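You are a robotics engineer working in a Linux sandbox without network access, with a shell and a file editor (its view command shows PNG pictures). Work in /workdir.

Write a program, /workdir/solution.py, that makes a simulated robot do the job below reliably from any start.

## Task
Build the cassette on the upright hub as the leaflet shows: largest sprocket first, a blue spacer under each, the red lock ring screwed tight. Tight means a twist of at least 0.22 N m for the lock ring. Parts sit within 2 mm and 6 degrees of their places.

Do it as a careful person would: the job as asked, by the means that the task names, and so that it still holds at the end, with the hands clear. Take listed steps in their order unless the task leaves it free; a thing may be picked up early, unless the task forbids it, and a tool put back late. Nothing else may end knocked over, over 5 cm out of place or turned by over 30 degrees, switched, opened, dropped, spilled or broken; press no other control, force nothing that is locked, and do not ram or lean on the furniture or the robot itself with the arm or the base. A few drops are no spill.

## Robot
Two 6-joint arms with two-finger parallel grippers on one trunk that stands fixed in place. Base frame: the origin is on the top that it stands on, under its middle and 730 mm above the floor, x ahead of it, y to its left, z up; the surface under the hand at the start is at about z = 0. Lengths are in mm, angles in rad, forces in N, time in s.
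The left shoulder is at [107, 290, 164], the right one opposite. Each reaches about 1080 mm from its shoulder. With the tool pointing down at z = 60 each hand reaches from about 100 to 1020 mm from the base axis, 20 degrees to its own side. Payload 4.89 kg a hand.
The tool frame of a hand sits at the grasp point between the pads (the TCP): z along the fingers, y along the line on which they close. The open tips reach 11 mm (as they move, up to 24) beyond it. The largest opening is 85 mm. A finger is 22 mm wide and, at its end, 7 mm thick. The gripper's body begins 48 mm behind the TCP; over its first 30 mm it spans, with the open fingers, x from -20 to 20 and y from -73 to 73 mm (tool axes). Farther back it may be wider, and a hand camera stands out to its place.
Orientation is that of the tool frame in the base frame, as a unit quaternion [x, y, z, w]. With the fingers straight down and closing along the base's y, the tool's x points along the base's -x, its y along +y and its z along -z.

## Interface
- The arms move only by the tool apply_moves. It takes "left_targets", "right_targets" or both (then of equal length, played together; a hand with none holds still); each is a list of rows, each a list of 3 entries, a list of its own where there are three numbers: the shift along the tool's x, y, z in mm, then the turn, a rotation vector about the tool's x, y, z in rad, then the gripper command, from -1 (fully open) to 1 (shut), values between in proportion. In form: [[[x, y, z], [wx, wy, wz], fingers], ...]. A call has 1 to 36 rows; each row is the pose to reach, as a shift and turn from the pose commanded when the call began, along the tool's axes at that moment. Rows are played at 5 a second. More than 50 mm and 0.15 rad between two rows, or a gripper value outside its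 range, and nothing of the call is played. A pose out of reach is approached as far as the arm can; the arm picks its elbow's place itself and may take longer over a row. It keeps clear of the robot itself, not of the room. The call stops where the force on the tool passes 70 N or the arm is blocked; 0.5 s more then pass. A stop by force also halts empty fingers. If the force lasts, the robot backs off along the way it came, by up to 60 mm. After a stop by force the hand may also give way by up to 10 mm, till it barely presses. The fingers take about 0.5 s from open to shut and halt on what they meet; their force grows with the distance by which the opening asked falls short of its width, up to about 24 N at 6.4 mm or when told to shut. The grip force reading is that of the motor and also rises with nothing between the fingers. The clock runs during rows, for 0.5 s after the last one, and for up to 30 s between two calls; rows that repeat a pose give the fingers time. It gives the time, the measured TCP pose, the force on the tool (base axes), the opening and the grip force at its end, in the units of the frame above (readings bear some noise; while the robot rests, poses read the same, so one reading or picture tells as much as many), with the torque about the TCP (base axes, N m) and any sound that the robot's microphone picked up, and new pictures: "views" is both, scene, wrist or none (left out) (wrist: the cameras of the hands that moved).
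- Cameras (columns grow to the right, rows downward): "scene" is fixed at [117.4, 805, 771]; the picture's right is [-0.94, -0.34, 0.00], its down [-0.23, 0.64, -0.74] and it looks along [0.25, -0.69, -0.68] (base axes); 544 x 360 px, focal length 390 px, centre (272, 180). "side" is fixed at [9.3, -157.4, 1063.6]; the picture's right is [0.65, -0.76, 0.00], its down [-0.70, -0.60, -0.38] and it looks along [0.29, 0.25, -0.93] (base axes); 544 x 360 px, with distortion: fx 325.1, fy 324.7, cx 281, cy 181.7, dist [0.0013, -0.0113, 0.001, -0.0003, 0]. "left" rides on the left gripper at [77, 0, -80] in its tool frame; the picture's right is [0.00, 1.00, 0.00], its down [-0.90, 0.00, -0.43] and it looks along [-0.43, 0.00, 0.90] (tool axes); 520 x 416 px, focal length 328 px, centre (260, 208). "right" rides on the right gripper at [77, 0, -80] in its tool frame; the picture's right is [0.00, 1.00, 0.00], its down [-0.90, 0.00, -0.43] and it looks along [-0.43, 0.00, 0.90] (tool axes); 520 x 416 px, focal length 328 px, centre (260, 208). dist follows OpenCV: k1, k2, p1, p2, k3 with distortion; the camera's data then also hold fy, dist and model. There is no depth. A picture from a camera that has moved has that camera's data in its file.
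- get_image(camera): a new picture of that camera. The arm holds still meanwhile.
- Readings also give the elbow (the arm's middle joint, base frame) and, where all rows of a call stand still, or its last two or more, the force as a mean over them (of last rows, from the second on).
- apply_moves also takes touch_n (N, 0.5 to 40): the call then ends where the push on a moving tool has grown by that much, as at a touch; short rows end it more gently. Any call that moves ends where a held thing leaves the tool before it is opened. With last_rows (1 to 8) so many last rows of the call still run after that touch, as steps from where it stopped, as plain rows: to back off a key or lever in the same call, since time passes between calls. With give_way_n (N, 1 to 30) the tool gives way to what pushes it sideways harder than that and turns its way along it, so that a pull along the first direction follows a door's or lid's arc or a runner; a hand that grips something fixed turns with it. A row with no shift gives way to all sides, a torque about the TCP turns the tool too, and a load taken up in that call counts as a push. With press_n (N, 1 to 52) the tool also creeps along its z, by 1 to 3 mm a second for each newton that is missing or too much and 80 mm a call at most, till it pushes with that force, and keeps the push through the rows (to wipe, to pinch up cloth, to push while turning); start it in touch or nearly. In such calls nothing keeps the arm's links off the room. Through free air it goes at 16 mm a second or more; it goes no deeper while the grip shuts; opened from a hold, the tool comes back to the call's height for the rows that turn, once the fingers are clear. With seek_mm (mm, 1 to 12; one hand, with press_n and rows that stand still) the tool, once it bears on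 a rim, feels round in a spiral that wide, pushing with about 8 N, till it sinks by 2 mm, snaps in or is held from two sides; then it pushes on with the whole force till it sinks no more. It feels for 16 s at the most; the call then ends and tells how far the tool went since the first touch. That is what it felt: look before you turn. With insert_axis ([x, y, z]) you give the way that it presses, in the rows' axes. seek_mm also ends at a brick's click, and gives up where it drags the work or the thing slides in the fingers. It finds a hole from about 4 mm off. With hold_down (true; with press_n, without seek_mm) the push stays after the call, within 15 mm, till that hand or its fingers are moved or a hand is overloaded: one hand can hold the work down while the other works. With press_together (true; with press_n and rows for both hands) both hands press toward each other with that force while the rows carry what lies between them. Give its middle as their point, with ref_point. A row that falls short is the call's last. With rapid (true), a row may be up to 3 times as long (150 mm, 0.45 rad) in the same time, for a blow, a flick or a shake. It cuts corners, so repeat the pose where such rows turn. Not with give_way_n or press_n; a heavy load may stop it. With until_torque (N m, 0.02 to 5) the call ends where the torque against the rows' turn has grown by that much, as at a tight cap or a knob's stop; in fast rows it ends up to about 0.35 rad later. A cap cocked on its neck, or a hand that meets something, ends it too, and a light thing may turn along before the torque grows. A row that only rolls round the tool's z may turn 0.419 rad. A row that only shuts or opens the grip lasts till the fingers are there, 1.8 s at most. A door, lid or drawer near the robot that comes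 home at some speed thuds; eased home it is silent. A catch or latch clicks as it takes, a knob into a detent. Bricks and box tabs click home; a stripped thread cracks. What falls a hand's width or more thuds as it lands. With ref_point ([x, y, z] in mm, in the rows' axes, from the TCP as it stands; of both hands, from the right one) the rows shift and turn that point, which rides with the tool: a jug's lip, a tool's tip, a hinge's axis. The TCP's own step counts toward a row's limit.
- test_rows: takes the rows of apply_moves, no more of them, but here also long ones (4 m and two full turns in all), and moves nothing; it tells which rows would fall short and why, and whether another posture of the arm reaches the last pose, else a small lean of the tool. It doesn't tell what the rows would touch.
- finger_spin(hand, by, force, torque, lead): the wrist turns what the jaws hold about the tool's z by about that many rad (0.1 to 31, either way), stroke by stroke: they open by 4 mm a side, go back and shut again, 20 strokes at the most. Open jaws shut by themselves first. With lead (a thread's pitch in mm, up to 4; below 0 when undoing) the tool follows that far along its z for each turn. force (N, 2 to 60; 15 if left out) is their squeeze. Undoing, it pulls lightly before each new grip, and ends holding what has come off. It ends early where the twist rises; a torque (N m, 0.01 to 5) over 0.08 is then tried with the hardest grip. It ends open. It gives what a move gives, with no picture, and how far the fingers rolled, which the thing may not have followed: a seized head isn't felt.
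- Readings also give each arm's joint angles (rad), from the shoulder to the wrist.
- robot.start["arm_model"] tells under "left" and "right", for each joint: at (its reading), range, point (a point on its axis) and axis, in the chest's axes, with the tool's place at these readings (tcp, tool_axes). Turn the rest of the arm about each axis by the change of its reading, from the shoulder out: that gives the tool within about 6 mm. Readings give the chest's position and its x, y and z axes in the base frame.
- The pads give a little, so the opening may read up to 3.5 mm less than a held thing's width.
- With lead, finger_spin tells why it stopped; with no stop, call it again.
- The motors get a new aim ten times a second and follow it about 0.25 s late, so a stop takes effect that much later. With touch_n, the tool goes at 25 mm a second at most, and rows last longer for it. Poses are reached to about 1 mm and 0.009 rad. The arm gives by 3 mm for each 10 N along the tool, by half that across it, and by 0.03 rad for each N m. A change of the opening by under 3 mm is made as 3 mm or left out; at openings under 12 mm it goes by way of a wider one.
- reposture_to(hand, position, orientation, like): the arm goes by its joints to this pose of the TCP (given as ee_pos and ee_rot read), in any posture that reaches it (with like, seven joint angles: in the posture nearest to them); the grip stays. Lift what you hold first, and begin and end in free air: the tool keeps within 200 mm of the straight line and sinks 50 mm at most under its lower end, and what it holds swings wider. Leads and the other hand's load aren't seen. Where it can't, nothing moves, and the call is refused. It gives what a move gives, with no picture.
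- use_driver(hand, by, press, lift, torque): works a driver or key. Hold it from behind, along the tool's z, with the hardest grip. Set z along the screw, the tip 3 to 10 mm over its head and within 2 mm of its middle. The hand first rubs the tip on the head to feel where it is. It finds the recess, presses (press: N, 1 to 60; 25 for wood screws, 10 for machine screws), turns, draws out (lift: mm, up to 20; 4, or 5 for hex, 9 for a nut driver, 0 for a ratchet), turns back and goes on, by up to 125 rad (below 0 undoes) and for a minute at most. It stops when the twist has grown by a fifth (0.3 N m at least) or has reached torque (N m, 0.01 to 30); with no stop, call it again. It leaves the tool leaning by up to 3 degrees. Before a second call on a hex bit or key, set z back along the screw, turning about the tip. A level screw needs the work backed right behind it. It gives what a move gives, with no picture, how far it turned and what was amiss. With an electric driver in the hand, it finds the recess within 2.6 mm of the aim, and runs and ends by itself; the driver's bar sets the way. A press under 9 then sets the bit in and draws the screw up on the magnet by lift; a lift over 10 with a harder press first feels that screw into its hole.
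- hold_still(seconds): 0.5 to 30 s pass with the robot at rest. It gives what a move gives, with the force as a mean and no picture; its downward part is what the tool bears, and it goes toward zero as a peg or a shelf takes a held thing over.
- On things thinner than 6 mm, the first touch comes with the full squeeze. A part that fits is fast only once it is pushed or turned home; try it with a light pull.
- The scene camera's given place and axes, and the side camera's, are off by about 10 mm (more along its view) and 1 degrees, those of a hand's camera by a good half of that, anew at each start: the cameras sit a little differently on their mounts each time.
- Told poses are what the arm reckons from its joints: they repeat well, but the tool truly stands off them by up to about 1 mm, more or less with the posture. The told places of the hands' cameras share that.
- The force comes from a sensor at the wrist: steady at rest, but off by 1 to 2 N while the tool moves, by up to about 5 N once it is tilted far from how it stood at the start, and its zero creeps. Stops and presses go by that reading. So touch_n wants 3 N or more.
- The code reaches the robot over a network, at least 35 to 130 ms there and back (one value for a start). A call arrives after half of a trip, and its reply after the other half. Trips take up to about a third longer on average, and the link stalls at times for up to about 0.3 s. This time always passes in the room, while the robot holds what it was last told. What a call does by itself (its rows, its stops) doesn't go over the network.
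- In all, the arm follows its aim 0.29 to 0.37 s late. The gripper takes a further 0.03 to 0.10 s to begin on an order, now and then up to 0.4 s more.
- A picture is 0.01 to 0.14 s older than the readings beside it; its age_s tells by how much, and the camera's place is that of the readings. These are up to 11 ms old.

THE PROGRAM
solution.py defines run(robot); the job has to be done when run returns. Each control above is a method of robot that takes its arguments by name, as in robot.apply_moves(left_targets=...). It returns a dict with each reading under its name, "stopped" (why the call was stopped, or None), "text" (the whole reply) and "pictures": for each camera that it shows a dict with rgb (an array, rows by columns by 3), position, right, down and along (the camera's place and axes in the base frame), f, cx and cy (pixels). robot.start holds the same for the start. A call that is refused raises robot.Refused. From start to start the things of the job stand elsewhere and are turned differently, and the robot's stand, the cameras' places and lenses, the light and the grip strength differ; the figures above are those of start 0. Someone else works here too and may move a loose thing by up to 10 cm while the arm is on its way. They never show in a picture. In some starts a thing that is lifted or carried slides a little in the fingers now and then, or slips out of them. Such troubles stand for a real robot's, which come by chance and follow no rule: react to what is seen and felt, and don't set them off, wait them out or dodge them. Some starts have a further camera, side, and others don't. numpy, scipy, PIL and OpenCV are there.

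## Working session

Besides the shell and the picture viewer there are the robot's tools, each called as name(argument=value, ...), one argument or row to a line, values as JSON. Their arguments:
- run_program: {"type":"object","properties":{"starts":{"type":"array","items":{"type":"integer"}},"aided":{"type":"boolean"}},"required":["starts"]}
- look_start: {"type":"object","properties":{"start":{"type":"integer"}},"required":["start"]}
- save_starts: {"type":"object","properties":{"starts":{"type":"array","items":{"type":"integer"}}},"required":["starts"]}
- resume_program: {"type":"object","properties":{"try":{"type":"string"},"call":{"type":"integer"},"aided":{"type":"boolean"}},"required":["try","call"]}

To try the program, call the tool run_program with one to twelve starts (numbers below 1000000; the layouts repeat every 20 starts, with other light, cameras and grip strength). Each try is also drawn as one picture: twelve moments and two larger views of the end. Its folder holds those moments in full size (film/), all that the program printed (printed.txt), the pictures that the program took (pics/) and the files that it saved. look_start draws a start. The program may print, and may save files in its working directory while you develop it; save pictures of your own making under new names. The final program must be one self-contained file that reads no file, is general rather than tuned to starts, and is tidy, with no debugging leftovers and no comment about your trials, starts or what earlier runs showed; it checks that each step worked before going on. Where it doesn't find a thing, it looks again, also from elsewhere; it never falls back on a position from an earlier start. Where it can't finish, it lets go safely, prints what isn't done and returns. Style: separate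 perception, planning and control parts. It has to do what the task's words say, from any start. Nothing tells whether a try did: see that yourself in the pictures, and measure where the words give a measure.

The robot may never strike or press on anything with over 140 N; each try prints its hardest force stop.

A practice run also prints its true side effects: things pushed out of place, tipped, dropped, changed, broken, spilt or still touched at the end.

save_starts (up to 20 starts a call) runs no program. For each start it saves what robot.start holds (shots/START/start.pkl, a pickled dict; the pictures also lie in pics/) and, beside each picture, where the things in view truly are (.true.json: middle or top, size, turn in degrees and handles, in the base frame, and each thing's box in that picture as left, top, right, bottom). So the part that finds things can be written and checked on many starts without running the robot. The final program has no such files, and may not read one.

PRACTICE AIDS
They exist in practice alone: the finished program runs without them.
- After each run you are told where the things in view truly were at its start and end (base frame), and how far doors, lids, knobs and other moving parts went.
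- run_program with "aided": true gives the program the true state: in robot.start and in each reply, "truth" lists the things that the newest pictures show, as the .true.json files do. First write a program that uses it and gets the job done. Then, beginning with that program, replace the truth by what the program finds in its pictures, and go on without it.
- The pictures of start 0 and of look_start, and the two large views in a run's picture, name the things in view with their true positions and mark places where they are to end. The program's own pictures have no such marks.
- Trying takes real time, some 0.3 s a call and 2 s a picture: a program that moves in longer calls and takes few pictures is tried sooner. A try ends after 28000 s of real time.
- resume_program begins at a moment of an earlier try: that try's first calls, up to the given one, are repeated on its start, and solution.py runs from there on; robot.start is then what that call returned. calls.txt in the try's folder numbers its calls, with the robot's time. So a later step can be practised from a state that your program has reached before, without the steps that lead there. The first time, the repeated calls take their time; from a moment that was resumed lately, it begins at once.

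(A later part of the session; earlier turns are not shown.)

```bash
cd /workdir && ls && cat build.sh && wc -l src/*.py
```

```text
__pycache__
build.sh
old
pics
runs
shots
solution.py
src
src_old1
start0
tmp
#!/bin/bash
cd /workdir
if [ "$1" = final ]; then cat src/10_head.py src/20_percep.py src/21_search.py src/30_plan.py src/40_arm.py src/50_job.py | grep -v '# DEV' > solution.py
else cat src/10_head.py src/20_percep.py src/21_search.py src/30_plan.py src/40_arm.py src/50_job.py src/90_dev.py $1 > solution.py; fi
python -m py_compile solution.py
  160 src/10_head.py
  214 src/20_percep.py
  223 src/21_search.py
  162 src/30_plan.py
   99 src/40_arm.py
  437 src/50_job.py
   17 src/90_dev.py
   52 src/dev1.py
   25 src/dev10.py
   22 src/dev11.py
   27 src/dev2.py
   52 src/dev3.py
   27 src/dev4.py
   53 src/dev5.py
   15 src/dev6.py
   36 src/dev7.py
   17 src/dev8.py
   28 src/dev9.py
   26 src/dev_base.py
   13 src/st17.py
   13 src/st26.py
   13 src/st30.py
 1731 total
```

```bash
cd /workdir && cat src/10_head.py src/20_percep.py
```

```text
"""Build a bicycle cassette on an upright hub with two arms.

Lengths are in mm and angles in rad, in the robot's base frame unless a name says otherwise.
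The file has three parts: perception (pictures to poses), planning (poses to grasps and
paths) and control (arms, and the steps of the job with their checks).
"""
from dataclasses import dataclass
from itertools import product
from operator import itemgetter

import cv2
import numpy as np
from scipy.ndimage import gaussian_filter, map_coordinates, maximum_filter
from scipy.signal import fftconvolve
from scipy.spatial.transform import Rotation

# Heights of the work place.
BOARD_TOP = 12.0
POST_SEAT = 24.0

# The hub. Its origin is the middle of its upper rim, and its x axis runs through a spline.
HUB_HEIGHT = 120.8
PLATE_HALF, PLATE_THICKNESS = (75.0, 50.0), 12.0
FLANGE_RADIUS, FLANGE_LEVEL = 29.8, -48.1
AXLE_RADIUS, AXLE_LEVEL = 6.1, 5.6
TIP_RADIUS, TIP_LEVEL = 5.1, 7.1
RIM_RADIUS = 15.35
SPLINES, SPLINE_TOP, STACK_BASE = 9, -2.5, -37.0
THREAD_START, THREAD_PITCH = 3.0, 1.0

# The sprockets. A tooth's outline is given about the pitch circle, from gap to tip.
# A sprocket's x axis runs through a notch of its bore and a gap between its teeth.
CHAIN_PITCH = 12.7
TOOTH_OUTLINE = (-3.78, -3.65, -3.35, -2.6, -1.47, -0.3, 0.72, 1.97, 2.47, 2.77, 2.95)
BORE_RADIUS, NOTCH_RADIUS, NOTCH_WIDTH = 16.35, 17.45, np.radians(17.3)

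# The lock ring: its knurled head, and the twist in N m that it is given (0.22 is the least).
KNURL_RADIUS, KNURL_HEIGHT = 19.55, 5.7
TIGHT = 0.33

# The gripper, in its tool frame.
FULL_OPENING = 85.3
CAMERA_PLACE = np.array([77.0, 0.0, -80.0])
CAMERA_LEAN = 0.444
STIFFNESS, SIDE_STIFFNESS = 3.3, 6.7

UP = np.array([0.0, 0.0, 1.0])


class Trouble(Exception):
    """A step cannot be completed."""


class BadGrip(Trouble):
    """A part has shifted so far in the fingers that it has to be gripped anew."""


class BadStack(Trouble):
    """Something is amiss under the lock ring, so that this has to come off again."""


def turn(vector):
    return Rotation.from_rotvec(vector).as_matrix()


def wrap(angle, period=2 * np.pi):
    return (angle + period / 2) % period - period / 2


def heading(angle):
    """Level unit vectors at the given angles."""
    angle = np.asarray(angle, float)
    return np.stack([np.cos(angle), np.sin(angle), np.zeros_like(angle)], -1)


@dataclass(frozen=True)
class Pose:
    """A place p and axes R (as columns). a @ b is b, given in a's frame, seen from outside."""
    p: np.ndarray
    R: np.ndarray

    @staticmethod
    def level(p, yaw=0.0):
        return Pose(np.array(p, float), turn(UP * yaw))

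    def __matmul__(self, other):
        return Pose(self.p + self.R @ other.p, self.R @ other.R)

    def inverse(self):
        return Pose(-self.R.T @ self.p, self.R.T)

    def apply(self, points):
        return np.asarray(points) @ self.R.T + self.p

    def shifted(self, shift):
        return Pose(self.p + shift, self.R)

    def at_height(self, z):
        return Pose(np.array([self.p[0], self.p[1], z]), self.R)

    def nudged(self, step):
        """This pose after a shift (step[:3]) and turn (step[3:]) along its own axes."""
        return self @ Pose(np.array(step[:3], float), turn(step[3:]))

    def step_to(self, other):
        local = self.inverse() @ other
        return np.r_[local.p, Rotation.from_matrix(local.R).as_rotvec()]

    @property
    def yaw(self):
        return float(np.arctan2(self.R[1, 0] - self.R[0, 1], self.R[0, 0] + self.R[1, 1]))

    @property
    def tilt(self):
        return float(np.arccos(np.clip(self.R[2, 2], -1, 1)))


IDENTITY = Pose.level([0, 0, 0])
FINGERS_DOWN = Pose(np.zeros(3), np.diag([-1.0, 1.0, -1.0]))


def apart(one, other):
    """The level distance between two poses."""
    return float(np.linalg.norm((one.p - other.p)[:2]))


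def tip_reach(opening):
    """How far the finger tips stand beyond the TCP: they swing on links as the jaws move."""
    return float(np.sqrt(57.15 ** 2 - (opening / 2 - 5) ** 2) - 32.7)


def pitch_radius(teeth):
    return CHAIN_PITCH / 2 / np.sin(np.pi / teeth)


@dataclass(frozen=True)
class Part:
    """A kind of part. Its origin is the middle of its top face; the finger tips go bite below that."""
    name: str
    radius: float
    bore: float
    height: float
    bite: float
    tint: str = None
    teeth: int = 0

    @property
    def width(self):
        return 2 * self.radius


SPACER = Part('spacer', radius=20.45, bore=17.7, height=3.0, bite=4.5, tint='blue')
LOCK_RING = Part('lock ring', radius=20.0, bore=11.0, height=10.5, bite=5.0, tint='red')
SPROCKETS = [Part(f'{n}-tooth sprocket', radius=pitch_radius(n) + 1.9, bore=BORE_RADIUS, height=1.8, bite=4.2, teeth=n)
             for n in range(18, 10, -1)]

# The parts in their order, and how far above the hub's rim the underside of each is let go.
STACK = [part for sprocket in SPROCKETS for part in (SPACER, sprocket)] + [LOCK_RING]
SEATS = STACK_BASE + np.cumsum([0] + [part.height for part in STACK[:-1]])
STACK_TOP, SEATS[-1] = SEATS[-1], THREAD_START
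# ======================================================================================
# Perception
# ======================================================================================

# Mixes of the logarithms of red, green and blue. The tints don't change with light or shade.
TINTS = {'light': (1 / 3, 1 / 3, 1 / 3), 'blue': (-1, 0, 1), 'green': (-1, 1, 0), 'red': (1, -1, 0)}
GRAZING = 0.22  # The sine of the lowest angle from which a flat thing's outline still tells its pose.


def logarithm(colours):
    return np.log(colours + 8)


class View:
    """One picture of a hand's camera. mount is how the camera sits off its told place."""

    def __init__(self, picture, opening, mount=IDENTITY, offset=0.0):
        axes = np.stack([picture['right'], picture['down'], picture['along']], 1)
        self.told = Pose(np.array(picture['position'], float) - offset, Rotation.from_matrix(axes).as_matrix())
        self.tool = self.told @ self.camera_in_tool().inverse()
        self.focal = float(picture['f'])
        self.centre = np.array([picture['cx'], picture['cy']], float)
        self.opening = opening
        self.rgb = np.asarray(picture['rgb'])
        self.smooth = gaussian_filter(self.rgb.astype(np.float32), (0.6, 0.6, 0))
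        self.set_mount(mount)

    @staticmethod
    def camera_in_tool():
        s, c = np.sin(CAMERA_LEAN), np.cos(CAMERA_LEAN)
        return Pose(CAMERA_PLACE, np.array([[0, -c, -s], [1, 0, 0], [0, -s, c]]))

    def set_mount(self, mount):
        self.camera = self.told @ mount
        self.hidden = np.zeros(self.rgb.shape[:2], np.uint8)
        self._hide_fingers()

    def project(self, points, camera=None):
        camera = camera or self.camera
        local = (np.asarray(points) - camera.p) @ camera.R
        return self.centre + self.focal * local[..., :2] / np.maximum(local[..., 2:], 1.0)

    def on_level(self, pixel, z):
        """The point at height z that shows at this pixel."""
        ray = self.camera.R @ np.r_[(np.asarray(pixel) - self.centre) / self.focal, 1.0]
        return self.camera.p + ray * (z - self.camera.p[2]) / ray[2]

    def sample(self, pixels):
        """Colours at these pixels; nan outside the picture and on the hand's own fingers."""
        where = [pixels[..., 1] - 0.5, pixels[..., 0] - 0.5]
        colours = np.stack([map_coordinates(self.smooth[..., k], where, order=1, cval=np.nan) for k in range(3)], -1)
        colours[map_coordinates(self.hidden, where, order=0) > 0] = np.nan
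        return colours

    def hide(self, corners):
        """Leave out of the picture what lies behind the convex body with these corners."""
        pixels = np.round(self.project(corners) - 0.5).astype(np.int32)
        cv2.fillConvexPoly(self.hidden, cv2.convexHull(pixels), 1)

    def _hide_fingers(self):
        half, tip = self.opening / 2, tip_reach(self.opening)
        boxes = [(12, half - 0.5, half + 9, tip - 42, tip + 1), (12, half + 4, half + 16, tip - 50, tip - 6),
                 (19, min(half, 25), 78, -60, tip - 36)]
        for wide, inner, outer, back, front in boxes:
            for side in (-1, 1):
                self.hide(self.tool.apply(list(product((-wide, wide), (side * inner, side * outer), (back, front)))))


@dataclass
class Contour:
    """Edge points of a thing in its own frame, with level normals that point out of the material.

    The tint falls by at least contrast along the normal (no tint: any change will do). A wall of the given depth
    hangs below the points; where it faces the camera, its lower edge is the outline.
    With far_only, the points whose wall faces the camera are left out.
    """
    points: np.ndarray
    normals: np.ndarray
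    tint: str
    contrast: float
    wall: float = 0.0
    rounding: float = 0.0
    far_only: bool = False

    def seen_from(self, eye):
        """The points of the outline that show from the eye, and their normals."""
        sight = eye - self.points
        slope = np.arctan2(np.sum(sight * self.normals, 1), sight[:, 2])
        facing = slope > 0
        drop = np.where(facing, self.wall - self.rounding, self.rounding) + self.rounding * np.sin(slope)
        points = self.points - np.outer(drop, UP) - self.normals * (self.rounding * (1 - np.cos(slope)))[:, None]
        keep = ~(facing & self.far_only) & (eye[2] > GRAZING * np.linalg.norm(eye))
        hole = -np.sum(self.points * self.normals, 1)
        keep &= (hole < 0) | (2 * hole * np.abs(np.tan(slope)) * eye[2] ** 2 >= self.wall * eye[:2] @ eye[:2])
        return points[keep], self.normals[keep]


def circle(radius, z, tint, contrast, inward=False, count=72, **options):
    out = heading(np.arange(count) * 2 * np.pi / count)
    return Contour(out * radius + UP * z, -out if inward else out, tint, contrast, **options)


def locate_edges(view, contour, pose, reach):
    """Look up to reach pixels across the contour for its edge.

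    Returns the model points, where each was found, the normals in the picture, and whether
    each could be seen and was found.
    """
    points, normals = contour.seen_from(pose.inverse().apply(view.camera.p))
    pixels = view.project(pose.apply(points))
    along = view.project(pose.apply(points + 0.1 * np.cross(UP, normals))) - pixels
    outward = view.project(pose.apply(points + 0.1 * normals)) - pixels
    across = along[:, ::-1] * [-1, 1] / (np.linalg.norm(along, axis=1, keepdims=True) + 1e-9)
    across *= np.where(np.sum(across * outward, 1) < 0, -1, 1)[:, None]
    offsets = np.arange(-reach - 2.25, reach + 2.26, 0.25)
    colours = view.sample(pixels[:, None] + across[:, None] * offsets[:, None])
    change, offsets = colours[:, :-8] - colours[:, 8:], offsets[4:-4]
    ratio = logarithm(colours[:, :-8]) - logarithm(colours[:, 8:])
    fall = ratio @ TINTS[contour.tint] if contour.tint else np.linalg.norm(ratio, axis=2)
    visible = ~np.isnan(fall[:, len(offsets) // 2])
    here = fall[:, 5:-5]
    peak = (here >= fall[:, 4:-6]) & (here > fall[:, 6:-4]) & (here > contour.contrast)
    merit = np.sqrt(np.where(peak, here, 0)) * np.exp(-0.5 * (offsets[5:-5] / reach) ** 2)
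    row, best = np.arange(len(points))[:, None], merit.argmax(1)[:, None] + 5
    # Logarithms pull a blurred edge toward its dark side, so the plain colours give its place.
    near = best + np.arange(-5, 6)
    steepness = np.nan_to_num(np.sum(change[row, near] * change[row, best], 2))
    weight = np.maximum(steepness - 0.7 * steepness.max(1, keepdims=True), 0) + 1e-9
    shift = np.sum(weight * offsets[near], 1) / weight.sum(1)
    return points, pixels + across * shift[:, None], across, visible, visible & peak.any(1)


@dataclass
class Fit:
    """A fitted pose, and for each view and contour how many points were in sight and on an edge."""
    pose: Pose
    visible: np.ndarray
    matched: np.ndarray

    def share(self, contours=slice(None), views=slice(None)):
        return float(np.sum(self.matched[views, contours]) / max(np.sum(self.visible[views, contours]), 20))


def edge_errors(view, pose, points, pixels, across):
    """How many pixels the points lie off their edges, and the slopes of that for a nudge of model or camera."""
    local = view.camera.inverse().apply(pose.apply(points))
    depth = np.maximum(local[:, 2:], 1.0)
    errors = np.sum((view.centre + view.focal * local[:, :2] / depth - pixels) * across, 1)
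    slope = np.c_[across, -np.sum(across * local[:, :2] / depth, 1)] * view.focal / depth
    in_model = slope @ view.camera.R.T @ pose.R
    return errors, np.c_[in_model, np.cross(points, in_model), -slope, -np.cross(local, slope)]


def fit_contours(views, contours, start, freedom, reaches=(5, 3, 2, 1.5), mount=None):
    """Move a model till its contours lie on the edges in the views.

    freedom is how far each of the six coordinates (along the model's axes) may be off the start.
    With a mount, the camera's mount is fitted too, from that one on.
    """
    freedom = np.r_[freedom, np.repeat([10.0, 0.03], 3) * (mount is not None)]
    step, pose = np.zeros(12), start
    for reach in reaches:
        edges = [(view, locate_edges(view, contour, pose, reach)) for view in views for contour in contours]
        found = [(view, [column[edge[4]] for column in edge[:3]]) for view, edge in edges]
        for _ in range(5):
            errors, slopes = map(np.concatenate, zip(*(edge_errors(view, pose, *edge) for view, edge in found)))
            slopes *= freedom
            weighted = slopes.T / (1 + (errors / max(0.5, reach / 3)) ** 2)
            step -= np.linalg.solve(weighted @ slopes + np.eye(12), weighted @ errors + step)
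            pose = start.nudged((step * freedom)[:6])
            for view in views if mount is not None else ():
                view.camera = view.told @ mount.nudged((step * freedom)[6:])
    counts = [(edge[3].sum(), np.sum(edge[4] & (np.abs(edge_errors(view, pose, *edge[:3])[0]) < 0.9)))
              for view, edge in edges]
    return Fit(pose, *np.reshape(counts, (len(views), len(contours), 2)).transpose(2, 0, 1))


def plate_contour(axis):
    """The two sides of the plate that face along its x (0) or y (1) axis."""
    spread = np.arange(4 - PLATE_HALF[1 - axis], PLATE_HALF[1 - axis] - 3, 4)
    normals = np.repeat(heading([axis * np.pi / 2, (axis + 2) * np.pi / 2]), len(spread), 0)
    points = normals * PLATE_HALF[axis] + np.cross(UP, normals) * np.tile(spread, 2)[:, None]
    return Contour(points + UP * (PLATE_THICKNESS - HUB_HEIGHT), normals, 'green', 0.1, far_only=True)


PLATE = [plate_contour(0), plate_contour(1)]
FLANGE = circle(FLANGE_RADIUS, FLANGE_LEVEL, 'light', 0.12)
AXLE = circle(AXLE_RADIUS, AXLE_LEVEL, 'light', 0.12, count=48)
TIP = circle(TIP_RADIUS, TIP_LEVEL, 'light', 0.12, count=48)
RIM = circle(RIM_RADIUS, 0, 'light', 0.12, inward=True)


def sprocket_contours(teeth):
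    def outline(angle):
        phase = np.abs(wrap(angle * teeth / (2 * np.pi), 1))
        radii = pitch_radius(teeth) + np.interp(phase, np.linspace(0, 0.5, 11), TOOTH_OUTLINE)
        return heading(angle) * radii[:, None]

    angles = (np.arange(teeth)[:, None] + [0, .17, .22, .27, .32, .5, .68, .73, .78, .83]).ravel() * 2 * np.pi / teeth
    normals = np.cross(outline(angles + 0.25 / teeth) - outline(angles - 0.25 / teeth), UP)
    rim = Contour(outline(angles), normals / np.linalg.norm(normals, axis=1, keepdims=True), None, 0.08, far_only=True)
    angles = (np.arange(SPLINES)[:, None] + [-.1, 0, .1, .35, .45, .55, .65]).ravel() * 2 * np.pi / SPLINES
    radii = np.where(np.abs(wrap(angles, 2 * np.pi / SPLINES)) < NOTCH_WIDTH / 2, NOTCH_RADIUS, BORE_RADIUS)
    return [rim, Contour(heading(angles) * radii[:, None], -heading(angles), None, 0.08, far_only=True)]


def ring_contours(part, radius, wall, rounding):
    return [circle(radius, 0, part.tint, 0.15, wall=wall, rounding=rounding),
            circle(part.bore, 0, part.tint, 0.15, inward=True, wall=part.height, rounding=rounding)]


CONTOURS = {SPACER: ring_contours(SPACER, SPACER.radius, SPACER.height, 0.65),
            LOCK_RING: ring_contours(LOCK_RING, KNURL_RADIUS, KNURL_HEIGHT, 0.4),
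            **{part: sprocket_contours(part.teeth) for part in SPROCKETS}}
```

```bash
cd /workdir && cat src/21_search.py src/30_plan.py
```

```text
class Plan:
    """A picture, redrawn as a map of the level plane at height z."""

    def __init__(self, view, z, step):
        self.step = step
        self.places = view.on_level(view.centre, z) + self.grid(320)
        self.logs = logarithm(view.sample(view.project(self.places)))
        self.seen = ~np.isnan(self.logs[..., 0])

    def grid(self, half):
        line = np.arange(-(half // self.step), half // self.step + 1) * self.step
        return np.stack(np.meshgrid(line, line, [0.0], indexing='ij'), -1)[:, :, 0]

    def tint(self, name):
        return np.nan_to_num(self.logs @ TINTS[name])

    def mean(self, values, weights):
        """The weighted mean of the values around each place; nan where too little is in sight."""
        weights = weights[::-1, ::-1] / np.abs(weights).sum()
        cover = fftconvolve(self.seen.astype(float), np.abs(weights), 'same')
        return fftconvolve(1.0 * values, weights, 'same') / np.maximum(cover, 0.6) * np.where(cover > 0.6, 1, np.nan)

    def peaks(self, score, least, count):
        """Indices of the highest separate peaks."""
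        score = np.nan_to_num(score, nan=-1)
        found = np.argwhere((score == maximum_filter(score, int(30 / self.step))) & (score > least))
        return sorted(map(tuple, found), key=lambda index: -score[index])[:count]

    def pose(self, index, yaw=0.0):
        return Pose.level(self.places[index], yaw)


def ring_guesses(plan, part):
    """Scores and poses where a ring of the part's colour stands out from what lies around it."""
    distance = np.linalg.norm(plan.grid(part.radius + 9), axis=-1)
    tint = plan.tint(part.tint)
    score = (plan.mean(tint, 1.0 * ((distance > 0.7 * part.bore) & (distance < part.radius + 1)))
             - plan.mean(tint, 1.0 * ((distance > part.radius + 3) & (distance < part.radius + 9))))
    return [(score[index], [plan.pose(index)]) for index in plan.peaks(score, 0.12, 12 if part is SPACER else 3)]


def sprocket_guesses(plan, part):
    """Scores and poses where the picture ripples round a circle as the part's teeth do, lighter or darker."""
    around = plan.grid(part.radius + 2)
    band = 1.0 * (np.abs(np.linalg.norm(around, axis=-1) - pitch_radius(part.teeth) + 0.4) < 2.2)
    wave = band * np.exp(1j * part.teeth * np.arctan2(around[..., 1], around[..., 0]))
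    guesses = []
    for tint in map(plan.tint, ('blue', 'light')):
        level = plan.mean(tint, band)
        ripple = plan.mean(tint, wave) - level * plan.mean(plan.seen, wave)
        score = np.abs(ripple) / np.sqrt(np.abs(plan.mean(tint ** 2, band) - level ** 2) + 0.03 ** 2)
        guesses += [(score[index], [plan.pose(index, np.angle(sign * ripple[index]) / part.teeth) for sign in (-1, 1)])
                    for index in plan.peaks(score, 0.25, 2)]
    return guesses


def part_guesses(plan, part):
    return sprocket_guesses(plan, part) if part.teeth else ring_guesses(plan, part)


def tilted(poses, angles, count=8):
    """The poses, and each of them tipped by each of the angles in count directions."""
    return poses + [pose.nudged([0, 0, 0, *(angle * axis)]) for angle in angles for pose in poses
                    for axis in heading(np.arange(count) * 2 * np.pi / count)]


def fit_part(views, part, guesses, shift, tilt, reaches=(4, 2.5, 1.5), sure=0.85):
    """The best fit from any of the guesses. It stops at the first one that is sure."""
    best = None
    for guess in guesses:
        fit = fit_contours(views, CONTOURS[part], guess, [*shift, tilt, tilt, 0.1 if part.teeth else 0], reaches)
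        if best is None or fit.share() > best.share():
            best = fit
        if best.share() > sure:
            break
    return best


def confirm_part(views, view, part, guesses):
    """The pose of a part guessed in one view, if two or more of the views show it lying low."""
    for angles in ((), (0.25, 0.5) if part.teeth else (0.4, 0.8)):
        fits = sorted((fit_part([view], part, [guess], (5, 5, 10), 0.2) for guess in tilted(guesses, angles)),
                      key=Fit.share, reverse=True)
        depths = [Pose(view.on_level(view.project(fit.pose.p), z), fit.pose.R)
                  for z in (26, 18, 10, 34, 2) for fit in fits[:4] if fit.share() > 0.5]
        fit = fit_part(views, part, depths, (5, 5, 5), 0.2)
        if fit and fit.share() > 0.58 and np.sum(fit.matched.sum(1) > 35) > 1 and -3 < fit.pose.p[2] < 50:
            return fit.pose
    return None


def find_parts(views, parts):
    """The loose parts of these kinds, each as its kind and pose. Of two guesses at one place the better counts."""
    guesses, found, tried = [], [], []
    for view in views:
        plan = Plan(view, POST_SEAT, 1.5)
        guesses += [(score, view, part, poses) for part in parts for score, poses in part_guesses(plan, part)]
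    for _, view, part, poses in sorted(guesses, key=lambda guess: -guess[0]):
        taken = [pose for kind, pose in found if kind.tint == part.tint and apart(pose, poses[0]) < 20]
        if not taken and sum(apart(pose, poses[0]) < 20 for pose in tried) < 4:
            tried.append(poses[0])
            pose = confirm_part(views, view, part, poses)
            if pose and not any(kind is part and apart(pose, other) < 10 for kind, other in found):
                found.append((part, pose))
    return found


def ripple(view, pose, radius, z=0.0):
    """For each colour, the mean and the ninefold ripple (as a complex number) round a circle about the pose."""
    angles = np.arange(180) * 2 * np.pi / 180
    logs = logarithm(view.sample(view.project(pose.apply(heading(angles) * radius + UP * z))))
    seen = ~np.isnan(logs[:, 0])
    waves = np.outer(angles[seen], [0, 1, 2, 3, SPLINES])
    terms = np.linalg.lstsq(np.c_[np.cos(waves), np.sin(waves)], logs[seen], rcond=None)[0]
    return terms[0], terms[4] + 1j * terms[9]


def keyed(view, part, pose):
    """A sprocket's pose, turned by whole teeth till its x axis runs through a notch of the bore."""
    mixed, wave = ripple(view, pose, (BORE_RADIUS + NOTCH_RADIUS) / 2)
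    metal, _ = ripple(view, pose, NOTCH_RADIUS + 0.7)
    phase = np.angle(wave @ (mixed - metal))
    gaps = np.arange(part.teeth) * 2 * np.pi / part.teeth
    return pose @ Pose.level([0, 0, 0], gaps[np.argmin(np.abs(wrap(SPLINES * gaps - phase)))])


def see_lying(views, part, pose):
    """The exact pose of a part that lies about at the given one. None if it isn't there."""
    view = views[-1]
    guesses = [pose] + [Pose(view.on_level(view.project(pose.p), pose.p[2] + rise), pose.R) for rise in (-7, 7)]
    fit = fit_part(views, part, guesses + tilted([pose], (0.25,))[1:], (5, 5, 3), 0.1, (8, 5, 2.5, 1.5))
    if fit.share(views=-1) < 0.6:
        return None
    if fit.pose.tilt < 0.07:
        fit = fit_part(views, part, [Pose.level(fit.pose.p, fit.pose.yaw)], (2, 2, 2), 0, (2.5, 1.5))
    return keyed(view, part, fit.pose) if part.teeth else fit.pose


def see_nearby(view, part, pose):
    """The pose of a part that lay at the given one, and may have been pushed a little since. None if it is gone."""
    found = see_lying([view], part, pose)
    if found is None:
        guesses = [guess for _, poses in part_guesses(Plan(view, pose.p[2], 1.0), part) for guess in poses
                   if apart(guess, pose) < 40]
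        found = guesses and see_lying([view], part, fit_part([view], part, guesses, (5, 5, 3), 0.1).pose)
    return found or None


def see_held(view, part, held):
    """The part's pose in the tool frame, where it was last at held. None if it doesn't show."""
    slid = [held.shifted([x, 0, z]) for z in (0, 3, -3) for x in (0, 3, -3, 6, -6)]
    turned = [held.nudged([0, 0, 0, 0, 0, yaw]) for yaw in (0.1, -0.1) if part.teeth]
    tipped = [Pose(pose.p, turn([0, angle, 0]) @ pose.R) for angle in (0.15, -0.15, 0.35, -0.35) for pose in slid[:3]]
    fit = fit_part([view], part, [view.tool @ pose for pose in slid + turned + tipped], (3, 3, 0.3), 0.15, sure=0.78)
    return view.tool.inverse() @ fit.pose if fit.share() > 0.5 else None


def see_on_hub(view, part, hub, seat):
    """The part's pose if it hangs anywhere on the hub from its seat up, or lies askew on the top. Else None."""
    levels = [hub.shifted(UP * (z + part.height)) for z in np.arange(seat, 5, 2.5)]
    askew = [hub.shifted(UP * (part.height + 1.5) + off) for off in [0, *(6 * heading(np.arange(6) * np.pi / 3))]]
    if part.teeth:
        askew = [pose @ Pose.level([0, 0, 0], k * 2 * np.pi / 3 / part.teeth) for pose in askew for k in range(3)]
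    best = None
    for guesses, shift in ((levels[:1], 0.7), (tilted(levels, (0.12,), 4), 0.7), (tilted(askew, (0.3,), 4), 4)):
        fit = fit_part([view], part, guesses, (shift, shift, 3), 0.1)
        best = fit if best is None or fit.share() > best.share() + 0.03 else best
        trace('on hub', ps(hub.inverse() @ fit.pose), 'want', round(seat + part.height, 1), fit.visible, fit.matched)  # DEV
        if best.share() > (0.45 if part is SPACER else 0.75):
            break
    return best.pose if best.share() > (0.3 if part is SPACER else 0.6) else None


def see_under_ring(view, ring, hub):
    """The pose of the top sprocket, from its teeth that show round the lock ring. None if they don't."""
    head = heading(np.arange(24) * np.pi / 12) * (LOCK_RING.radius + 0.5)
    view.hide(ring.apply(np.vstack([head, head - UP * KNURL_HEIGHT, head * 0.75 - UP * LOCK_RING.height])))
    return see_on_hub(view, SPROCKETS[-1], hub, SEATS[-2])


def find_hub(view):
    """The hub's pose, but for half a turn, from the outline of its green plate. None if it doesn't show."""
    plan = Plan(view, BOARD_TOP + PLATE_THICKNESS, 2.5)
    tint, guesses = plan.tint('green'), []
    for yaw in np.arange(0, np.pi, np.pi / 24):
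        beyond = np.max(np.abs(plan.grid(105) @ turn(UP * yaw))[..., :2] - PLATE_HALF, -1)
        score = plan.mean(tint, 1.0 * (np.abs(beyond + 6) < 6)) - plan.mean(tint, 1.0 * (np.abs(beyond - 6) < 6))
        guesses += [(score[index], plan.pose(index, yaw)) for index in plan.peaks(score, 0.08, 1)]
    for _, guess in sorted(guesses, key=lambda item: -item[0])[:4]:
        fit = fit_contours([view], PLATE, guess.at_height(BOARD_TOP + HUB_HEIGHT), [10, 10, 4, 0, 0, 0.2], (8, 5, 3, 2))
        if min(fit.share(0), fit.share(1)) > 0.5:
            return fit.pose
    return None


def see_hub(views, hub):
    """The exact pose of the hub, which stood at the given one. None if it doesn't stand there."""
    contours, freedom = [*PLATE, AXLE, TIP, RIM], [5, 5, 0, 0.01, 0.01, 0.1]
    starts = [hub, fit_contours(views, PLATE, hub, [8, 8, 0, 0, 0, 0.1], (12, 8, 5)).pose]
    fit = max((fit_contours(views, contours, start, freedom) for start in starts), key=Fit.share)
    trace('hub', ps(fit.pose), fit.visible.sum(0), fit.matched.sum(0))  # DEV
    if fit.share(slice(0, 2)) < 0.3 or np.sum(fit.matched[:, 2:4]) < 30:
        return None
    return Pose.level(fit.pose.p, fit.pose.yaw)


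def fit_mount(views, hub, leeway):
    """The hub's pose and the camera's mount, from views of the bare hub, the first one from straight above.

    leeway is how far the hub's height may be off the given one.
    """
    def mount():
        return views[0].told.inverse() @ views[0].camera

    freedom = [10, 10, leeway, 0, 0, 0.2]
    fit = fit_contours(views, PLATE, hub, freedom, (20, 12, 8, 5, 3), mount())
    fit = fit_contours(views, [*PLATE, FLANGE, AXLE, TIP, RIM], fit.pose, freedom, (4, 3, 2, 1.5, 1.5), mount())
    trace('mount', ps(fit.pose), round(fit.share(), 2), np.round(IDENTITY.step_to(mount()), 3))  # DEV
    if fit.share() < 0.4:
        return None
    gap_ahead = ripple(views[0], fit.pose, 16.8, -3)[1].mean().real > 0
    return Pose.level(fit.pose.p, fit.pose.yaw + np.pi * gap_ahead), mount()


# ======================================================================================
# Planning
# ======================================================================================

SIDES = {'left': 1, 'right': -1}
CROSSING = 62.0  # The TCP's height above the hub's rim while a hand moves across.


def line(start, *stations, stride, swing=0.13):
    """Poses along straight lines through the stations, at most stride and swing apart."""
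    poses = []
    for station in stations:
        step = start.step_to(station)
        count = int(np.ceil(max(np.linalg.norm(step[:3]) / stride, np.linalg.norm(step[3:]) / swing, 1)))
        poses += [start.nudged(step * (k + 1) / count) for k in range(count)]
        start = station
    return poses


def hand_at(place, yaw=0.0, lean=0.0):
    """The tool with its fingers down, leant about its closing axis and turned by yaw."""
    return Pose.level(place, yaw) @ Pose(np.zeros(3), turn([0, lean, 0])) @ FINGERS_DOWN


def hand_yaw(tool):
    return (tool @ FINGERS_DOWN).yaw


def eye_at(place):
    """The tool pose that has the hand's camera at this place, looking straight down."""
    tool = hand_at(place, lean=CAMERA_LEAN)
    return tool.shifted(-tool.R @ CAMERA_PLACE)


def hub_lookouts():
    """Tool poses from which to look for the hub, over the middle of the work place first."""
    return [eye_at([x, y, 400]) for x, y in ((370, 50), (370, -120), (370, 220), (450, 50), (290, 50))]


def mount_lookouts(hub):
    """Tool poses that show the hub from sides different enough to tell how the camera is mounted."""
    top = hub.p + UP * AXLE_LEVEL
    return [eye_at(top + UP * 150), hand_at(top + UP * 45, 1.2), hand_at(top + UP * 45, -1.2),
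            hand_at(top + UP * 30), hand_at(top + [-30, 0, 90], lean=-0.25)]


def part_lookouts(hub, side, wide):
    """Tool poses from which to look for parts on one side of the hub; wide, all round the board as well."""
    places = [(20, 130), (50, 270), (20, 400)]
    if wide:
        places = [(110, 0), (-50, 30), (-40, 170), (110, 190), (120, 420), (0, 420)]
    return [eye_at([hub.p[0] + x, hub.p[1] + SIDES[side] * y, 380]) for x, y in places]


def parking(hub, side):
    return eye_at([hub.p[0] + 20, hub.p[1] + SIDES[side] * 245, 380])


def obstacles(hub, posts, loose):
    """What stands on the board, as upright cylinders: rows of x, y, radius and top. posts are in the hub's frame."""
    ribs = heading(np.pi / 4 + np.arange(4) * np.pi / 2) * 20
    plate = hub.apply(list(product(np.linspace(-62, 62, 7), np.linspace(-37, 37, 5), [0])))
    return np.array([(*hub.p[:2], SPROCKETS[0].radius + 2, hub.p[2] + TIP_LEVEL)]
                    + [(*place[:2], 15, BOARD_TOP + PLATE_THICKNESS) for place in plate]
                    + [(*hub.apply(post)[:2], 18, POST_SEAT + 3) for post in posts]
                    + [(*hub.apply(post + rib)[:2], 3, POST_SEAT) for post in posts for rib in ribs]
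                    + [(*pose.p[:2], part.radius, pose.p[2]) for part, pose in loose])


def clearance(tool, width, cylinders):
    """The least room between the cylinders or the board and a hand that closes on a thing of this width."""
    tip = tip_reach(width)
    fingers = [(x, side * (width / 2 + out), z) for x in (-11, -5, 0, 5, 11) for side in (-1, 1)
               for out, z in ((0, tip), (5, tip), (11, tip), (17, tip - 20))]
    body = list(product((-20, 20), np.linspace(-73, 73, 7), (-45, -80)))
    body += product((45, 75, 102), (-45, -20, 0, 20, 45), (-58, -100))
    body += [42 * out + UP * z for out in heading(np.arange(12) * np.pi / 6) for z in (-80, -130)]
    points = tool.apply(fingers + body)
    aside = np.linalg.norm(points[:, None, :2] - cylinders[:, :2], axis=2) - cylinders[:, 2]
    room = np.maximum(aside, points[:, 2:] - cylinders[:, 3]).min()
    return min(room, points[len(fingers):, 2].min() - BOARD_TOP - 10)


def placing(part, held, hub):
    """The hub's frame, turned by as many splines as leave the part looking the same and the wrist least turned."""
    yaw = hand_yaw(hub @ held.inverse())
    return hub @ Pose.level([0, 0, 0], wrap(yaw, 2 * np.pi / np.gcd(part.teeth, SPLINES)) - yaw)


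def grips(part, pose, hub, seat, cylinders, failed):
    """The tool's poses in the part's frame, best first.

    A good grip is clear of everything, has the jaws level and the wrist little turned both here and at the hub,
    and is unlike the tool poses that failed. It has a gap between a sprocket's teeth under a pad.
    The hand leans where it has to: near the robot, near the hub, and on a part that lies aslant.
    """
    # The top spacer has to get past the ends of the splines before the finger tips meet the sprocket under it.
    bite = part.height + 0.4 if part is SPACER and seat > SPLINE_TOP - 4 else part.bite
    gaps = np.lcm(part.teeth, 2) if part.teeth else 24
    between = round(50 / gaps)
    first = np.pi / 2 if part.teeth else hub.yaw - pose.yaw

    def rated(step, lean):
        hold = hand_at(UP * -1.5, first + step * 2 * np.pi / gaps / between, lean)
        hold = hold.nudged([0, 0, bite - 1.5 - tip_reach(part.width), 0, 0, 0])
        tool, placed = pose @ hold, placing(part, hold.inverse(), hub) @ hold
        turned = np.hypot(hand_yaw(tool), hand_yaw(placed)) + 0.3 * (step % between > 0)
        aslant = 8 * abs(tool.R[2, 1]) + 4 * abs(lean) + 8 * max(np.pi - tool.tilt - 0.5, 0)
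        cramped = 0.5 * max(2 - clearance(tool, part.width, cylinders), 0)
        repeated = sum(4 * (abs(tool.R[:, 1] @ other.R[:, 1]) > np.cos(0.07)) for other in failed)
        return turned + aslant + cramped + repeated, hold

    best = [rating for lean in (0, 0.22, 0.4, 0.55, -0.22, -0.4)
            for rating in sorted((rated(step, lean) for step in range(gaps * between)), key=itemgetter(0))[:6]]
    return [hold for _, hold in sorted(best, key=itemgetter(0))]


def overhead(tool, hub):
    """The tool drawn back from a low pose, high enough to pass over the hub."""
    return tool.nudged([0, 0, -100, 0, 0, 0]).at_height(hub.p[2] + CROSSING)


def overhang(part, held):
    """How far the corners of the finger tips stand below the held part."""
    corners = list(product((-11, 11), (-part.radius, part.radius), [tip_reach(part.width)]))
    return -held.inverse().apply(corners)[:, 2].min() - part.height


def is_seated(part, local, seat):
    """Whether a part, given in the hub's frame, is in its place.

    A spacer that is on the splines will go down with the next sprocket. The lock ring has to sit on its thread.
    """
    above, centred = local.p[2] - part.height - seat, apart(local, IDENTITY) < 1.3
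    if part is SPACER:
        return centred and (above < 1.5 or local.p[2] < SPLINE_TOP + 0.5)
    if part is LOCK_RING:
        return centred and above < 1.5 and local.tilt < 0.09
    turned = abs(wrap(local.yaw, 2 * np.pi / np.gcd(part.teeth, SPLINES)))
    return centred and above < 1.2 and local.tilt < 0.05 and turned < (0.06 if seat < SPLINE_TOP else 0.08)


def free_spot(hub, cylinders):
    """The place on the board, on the robot's side of the hub, that is farthest from everything."""
    spots = hub.p + 120 * heading(np.linspace(np.pi / 2, 3 * np.pi / 2, 13))
    room = (np.linalg.norm(spots[:, None, :2] - cylinders[:, :2], axis=2) - cylinders[:, 2]).min(1)
    return np.r_[spots[room.argmax(), :2], BOARD_TOP]


def circling(frame, heights, radius, tilts=0.0):
    """Poses of a part that sinks through the heights while it circles and twists, and ends in the middle.

    One side of a tilted part gets past an edge first, and the circling then draws the rest after it.
    """
    poses = []
    for k, (z, tilt) in enumerate(zip(heights, np.broadcast_to(tilts, len(heights)))):
        fade = min((len(heights) - 1 - k) / 4, 1)
        twist = turn(UP * 0.03 * np.sign(fade) * (-1) ** (k // 2))
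        poses.append(Pose(frame.p + heading(k * np.pi / 3) * radius * fade + UP * z, turn([0, tilt, 0]) @ twist @ frame.R))
    return poses
```

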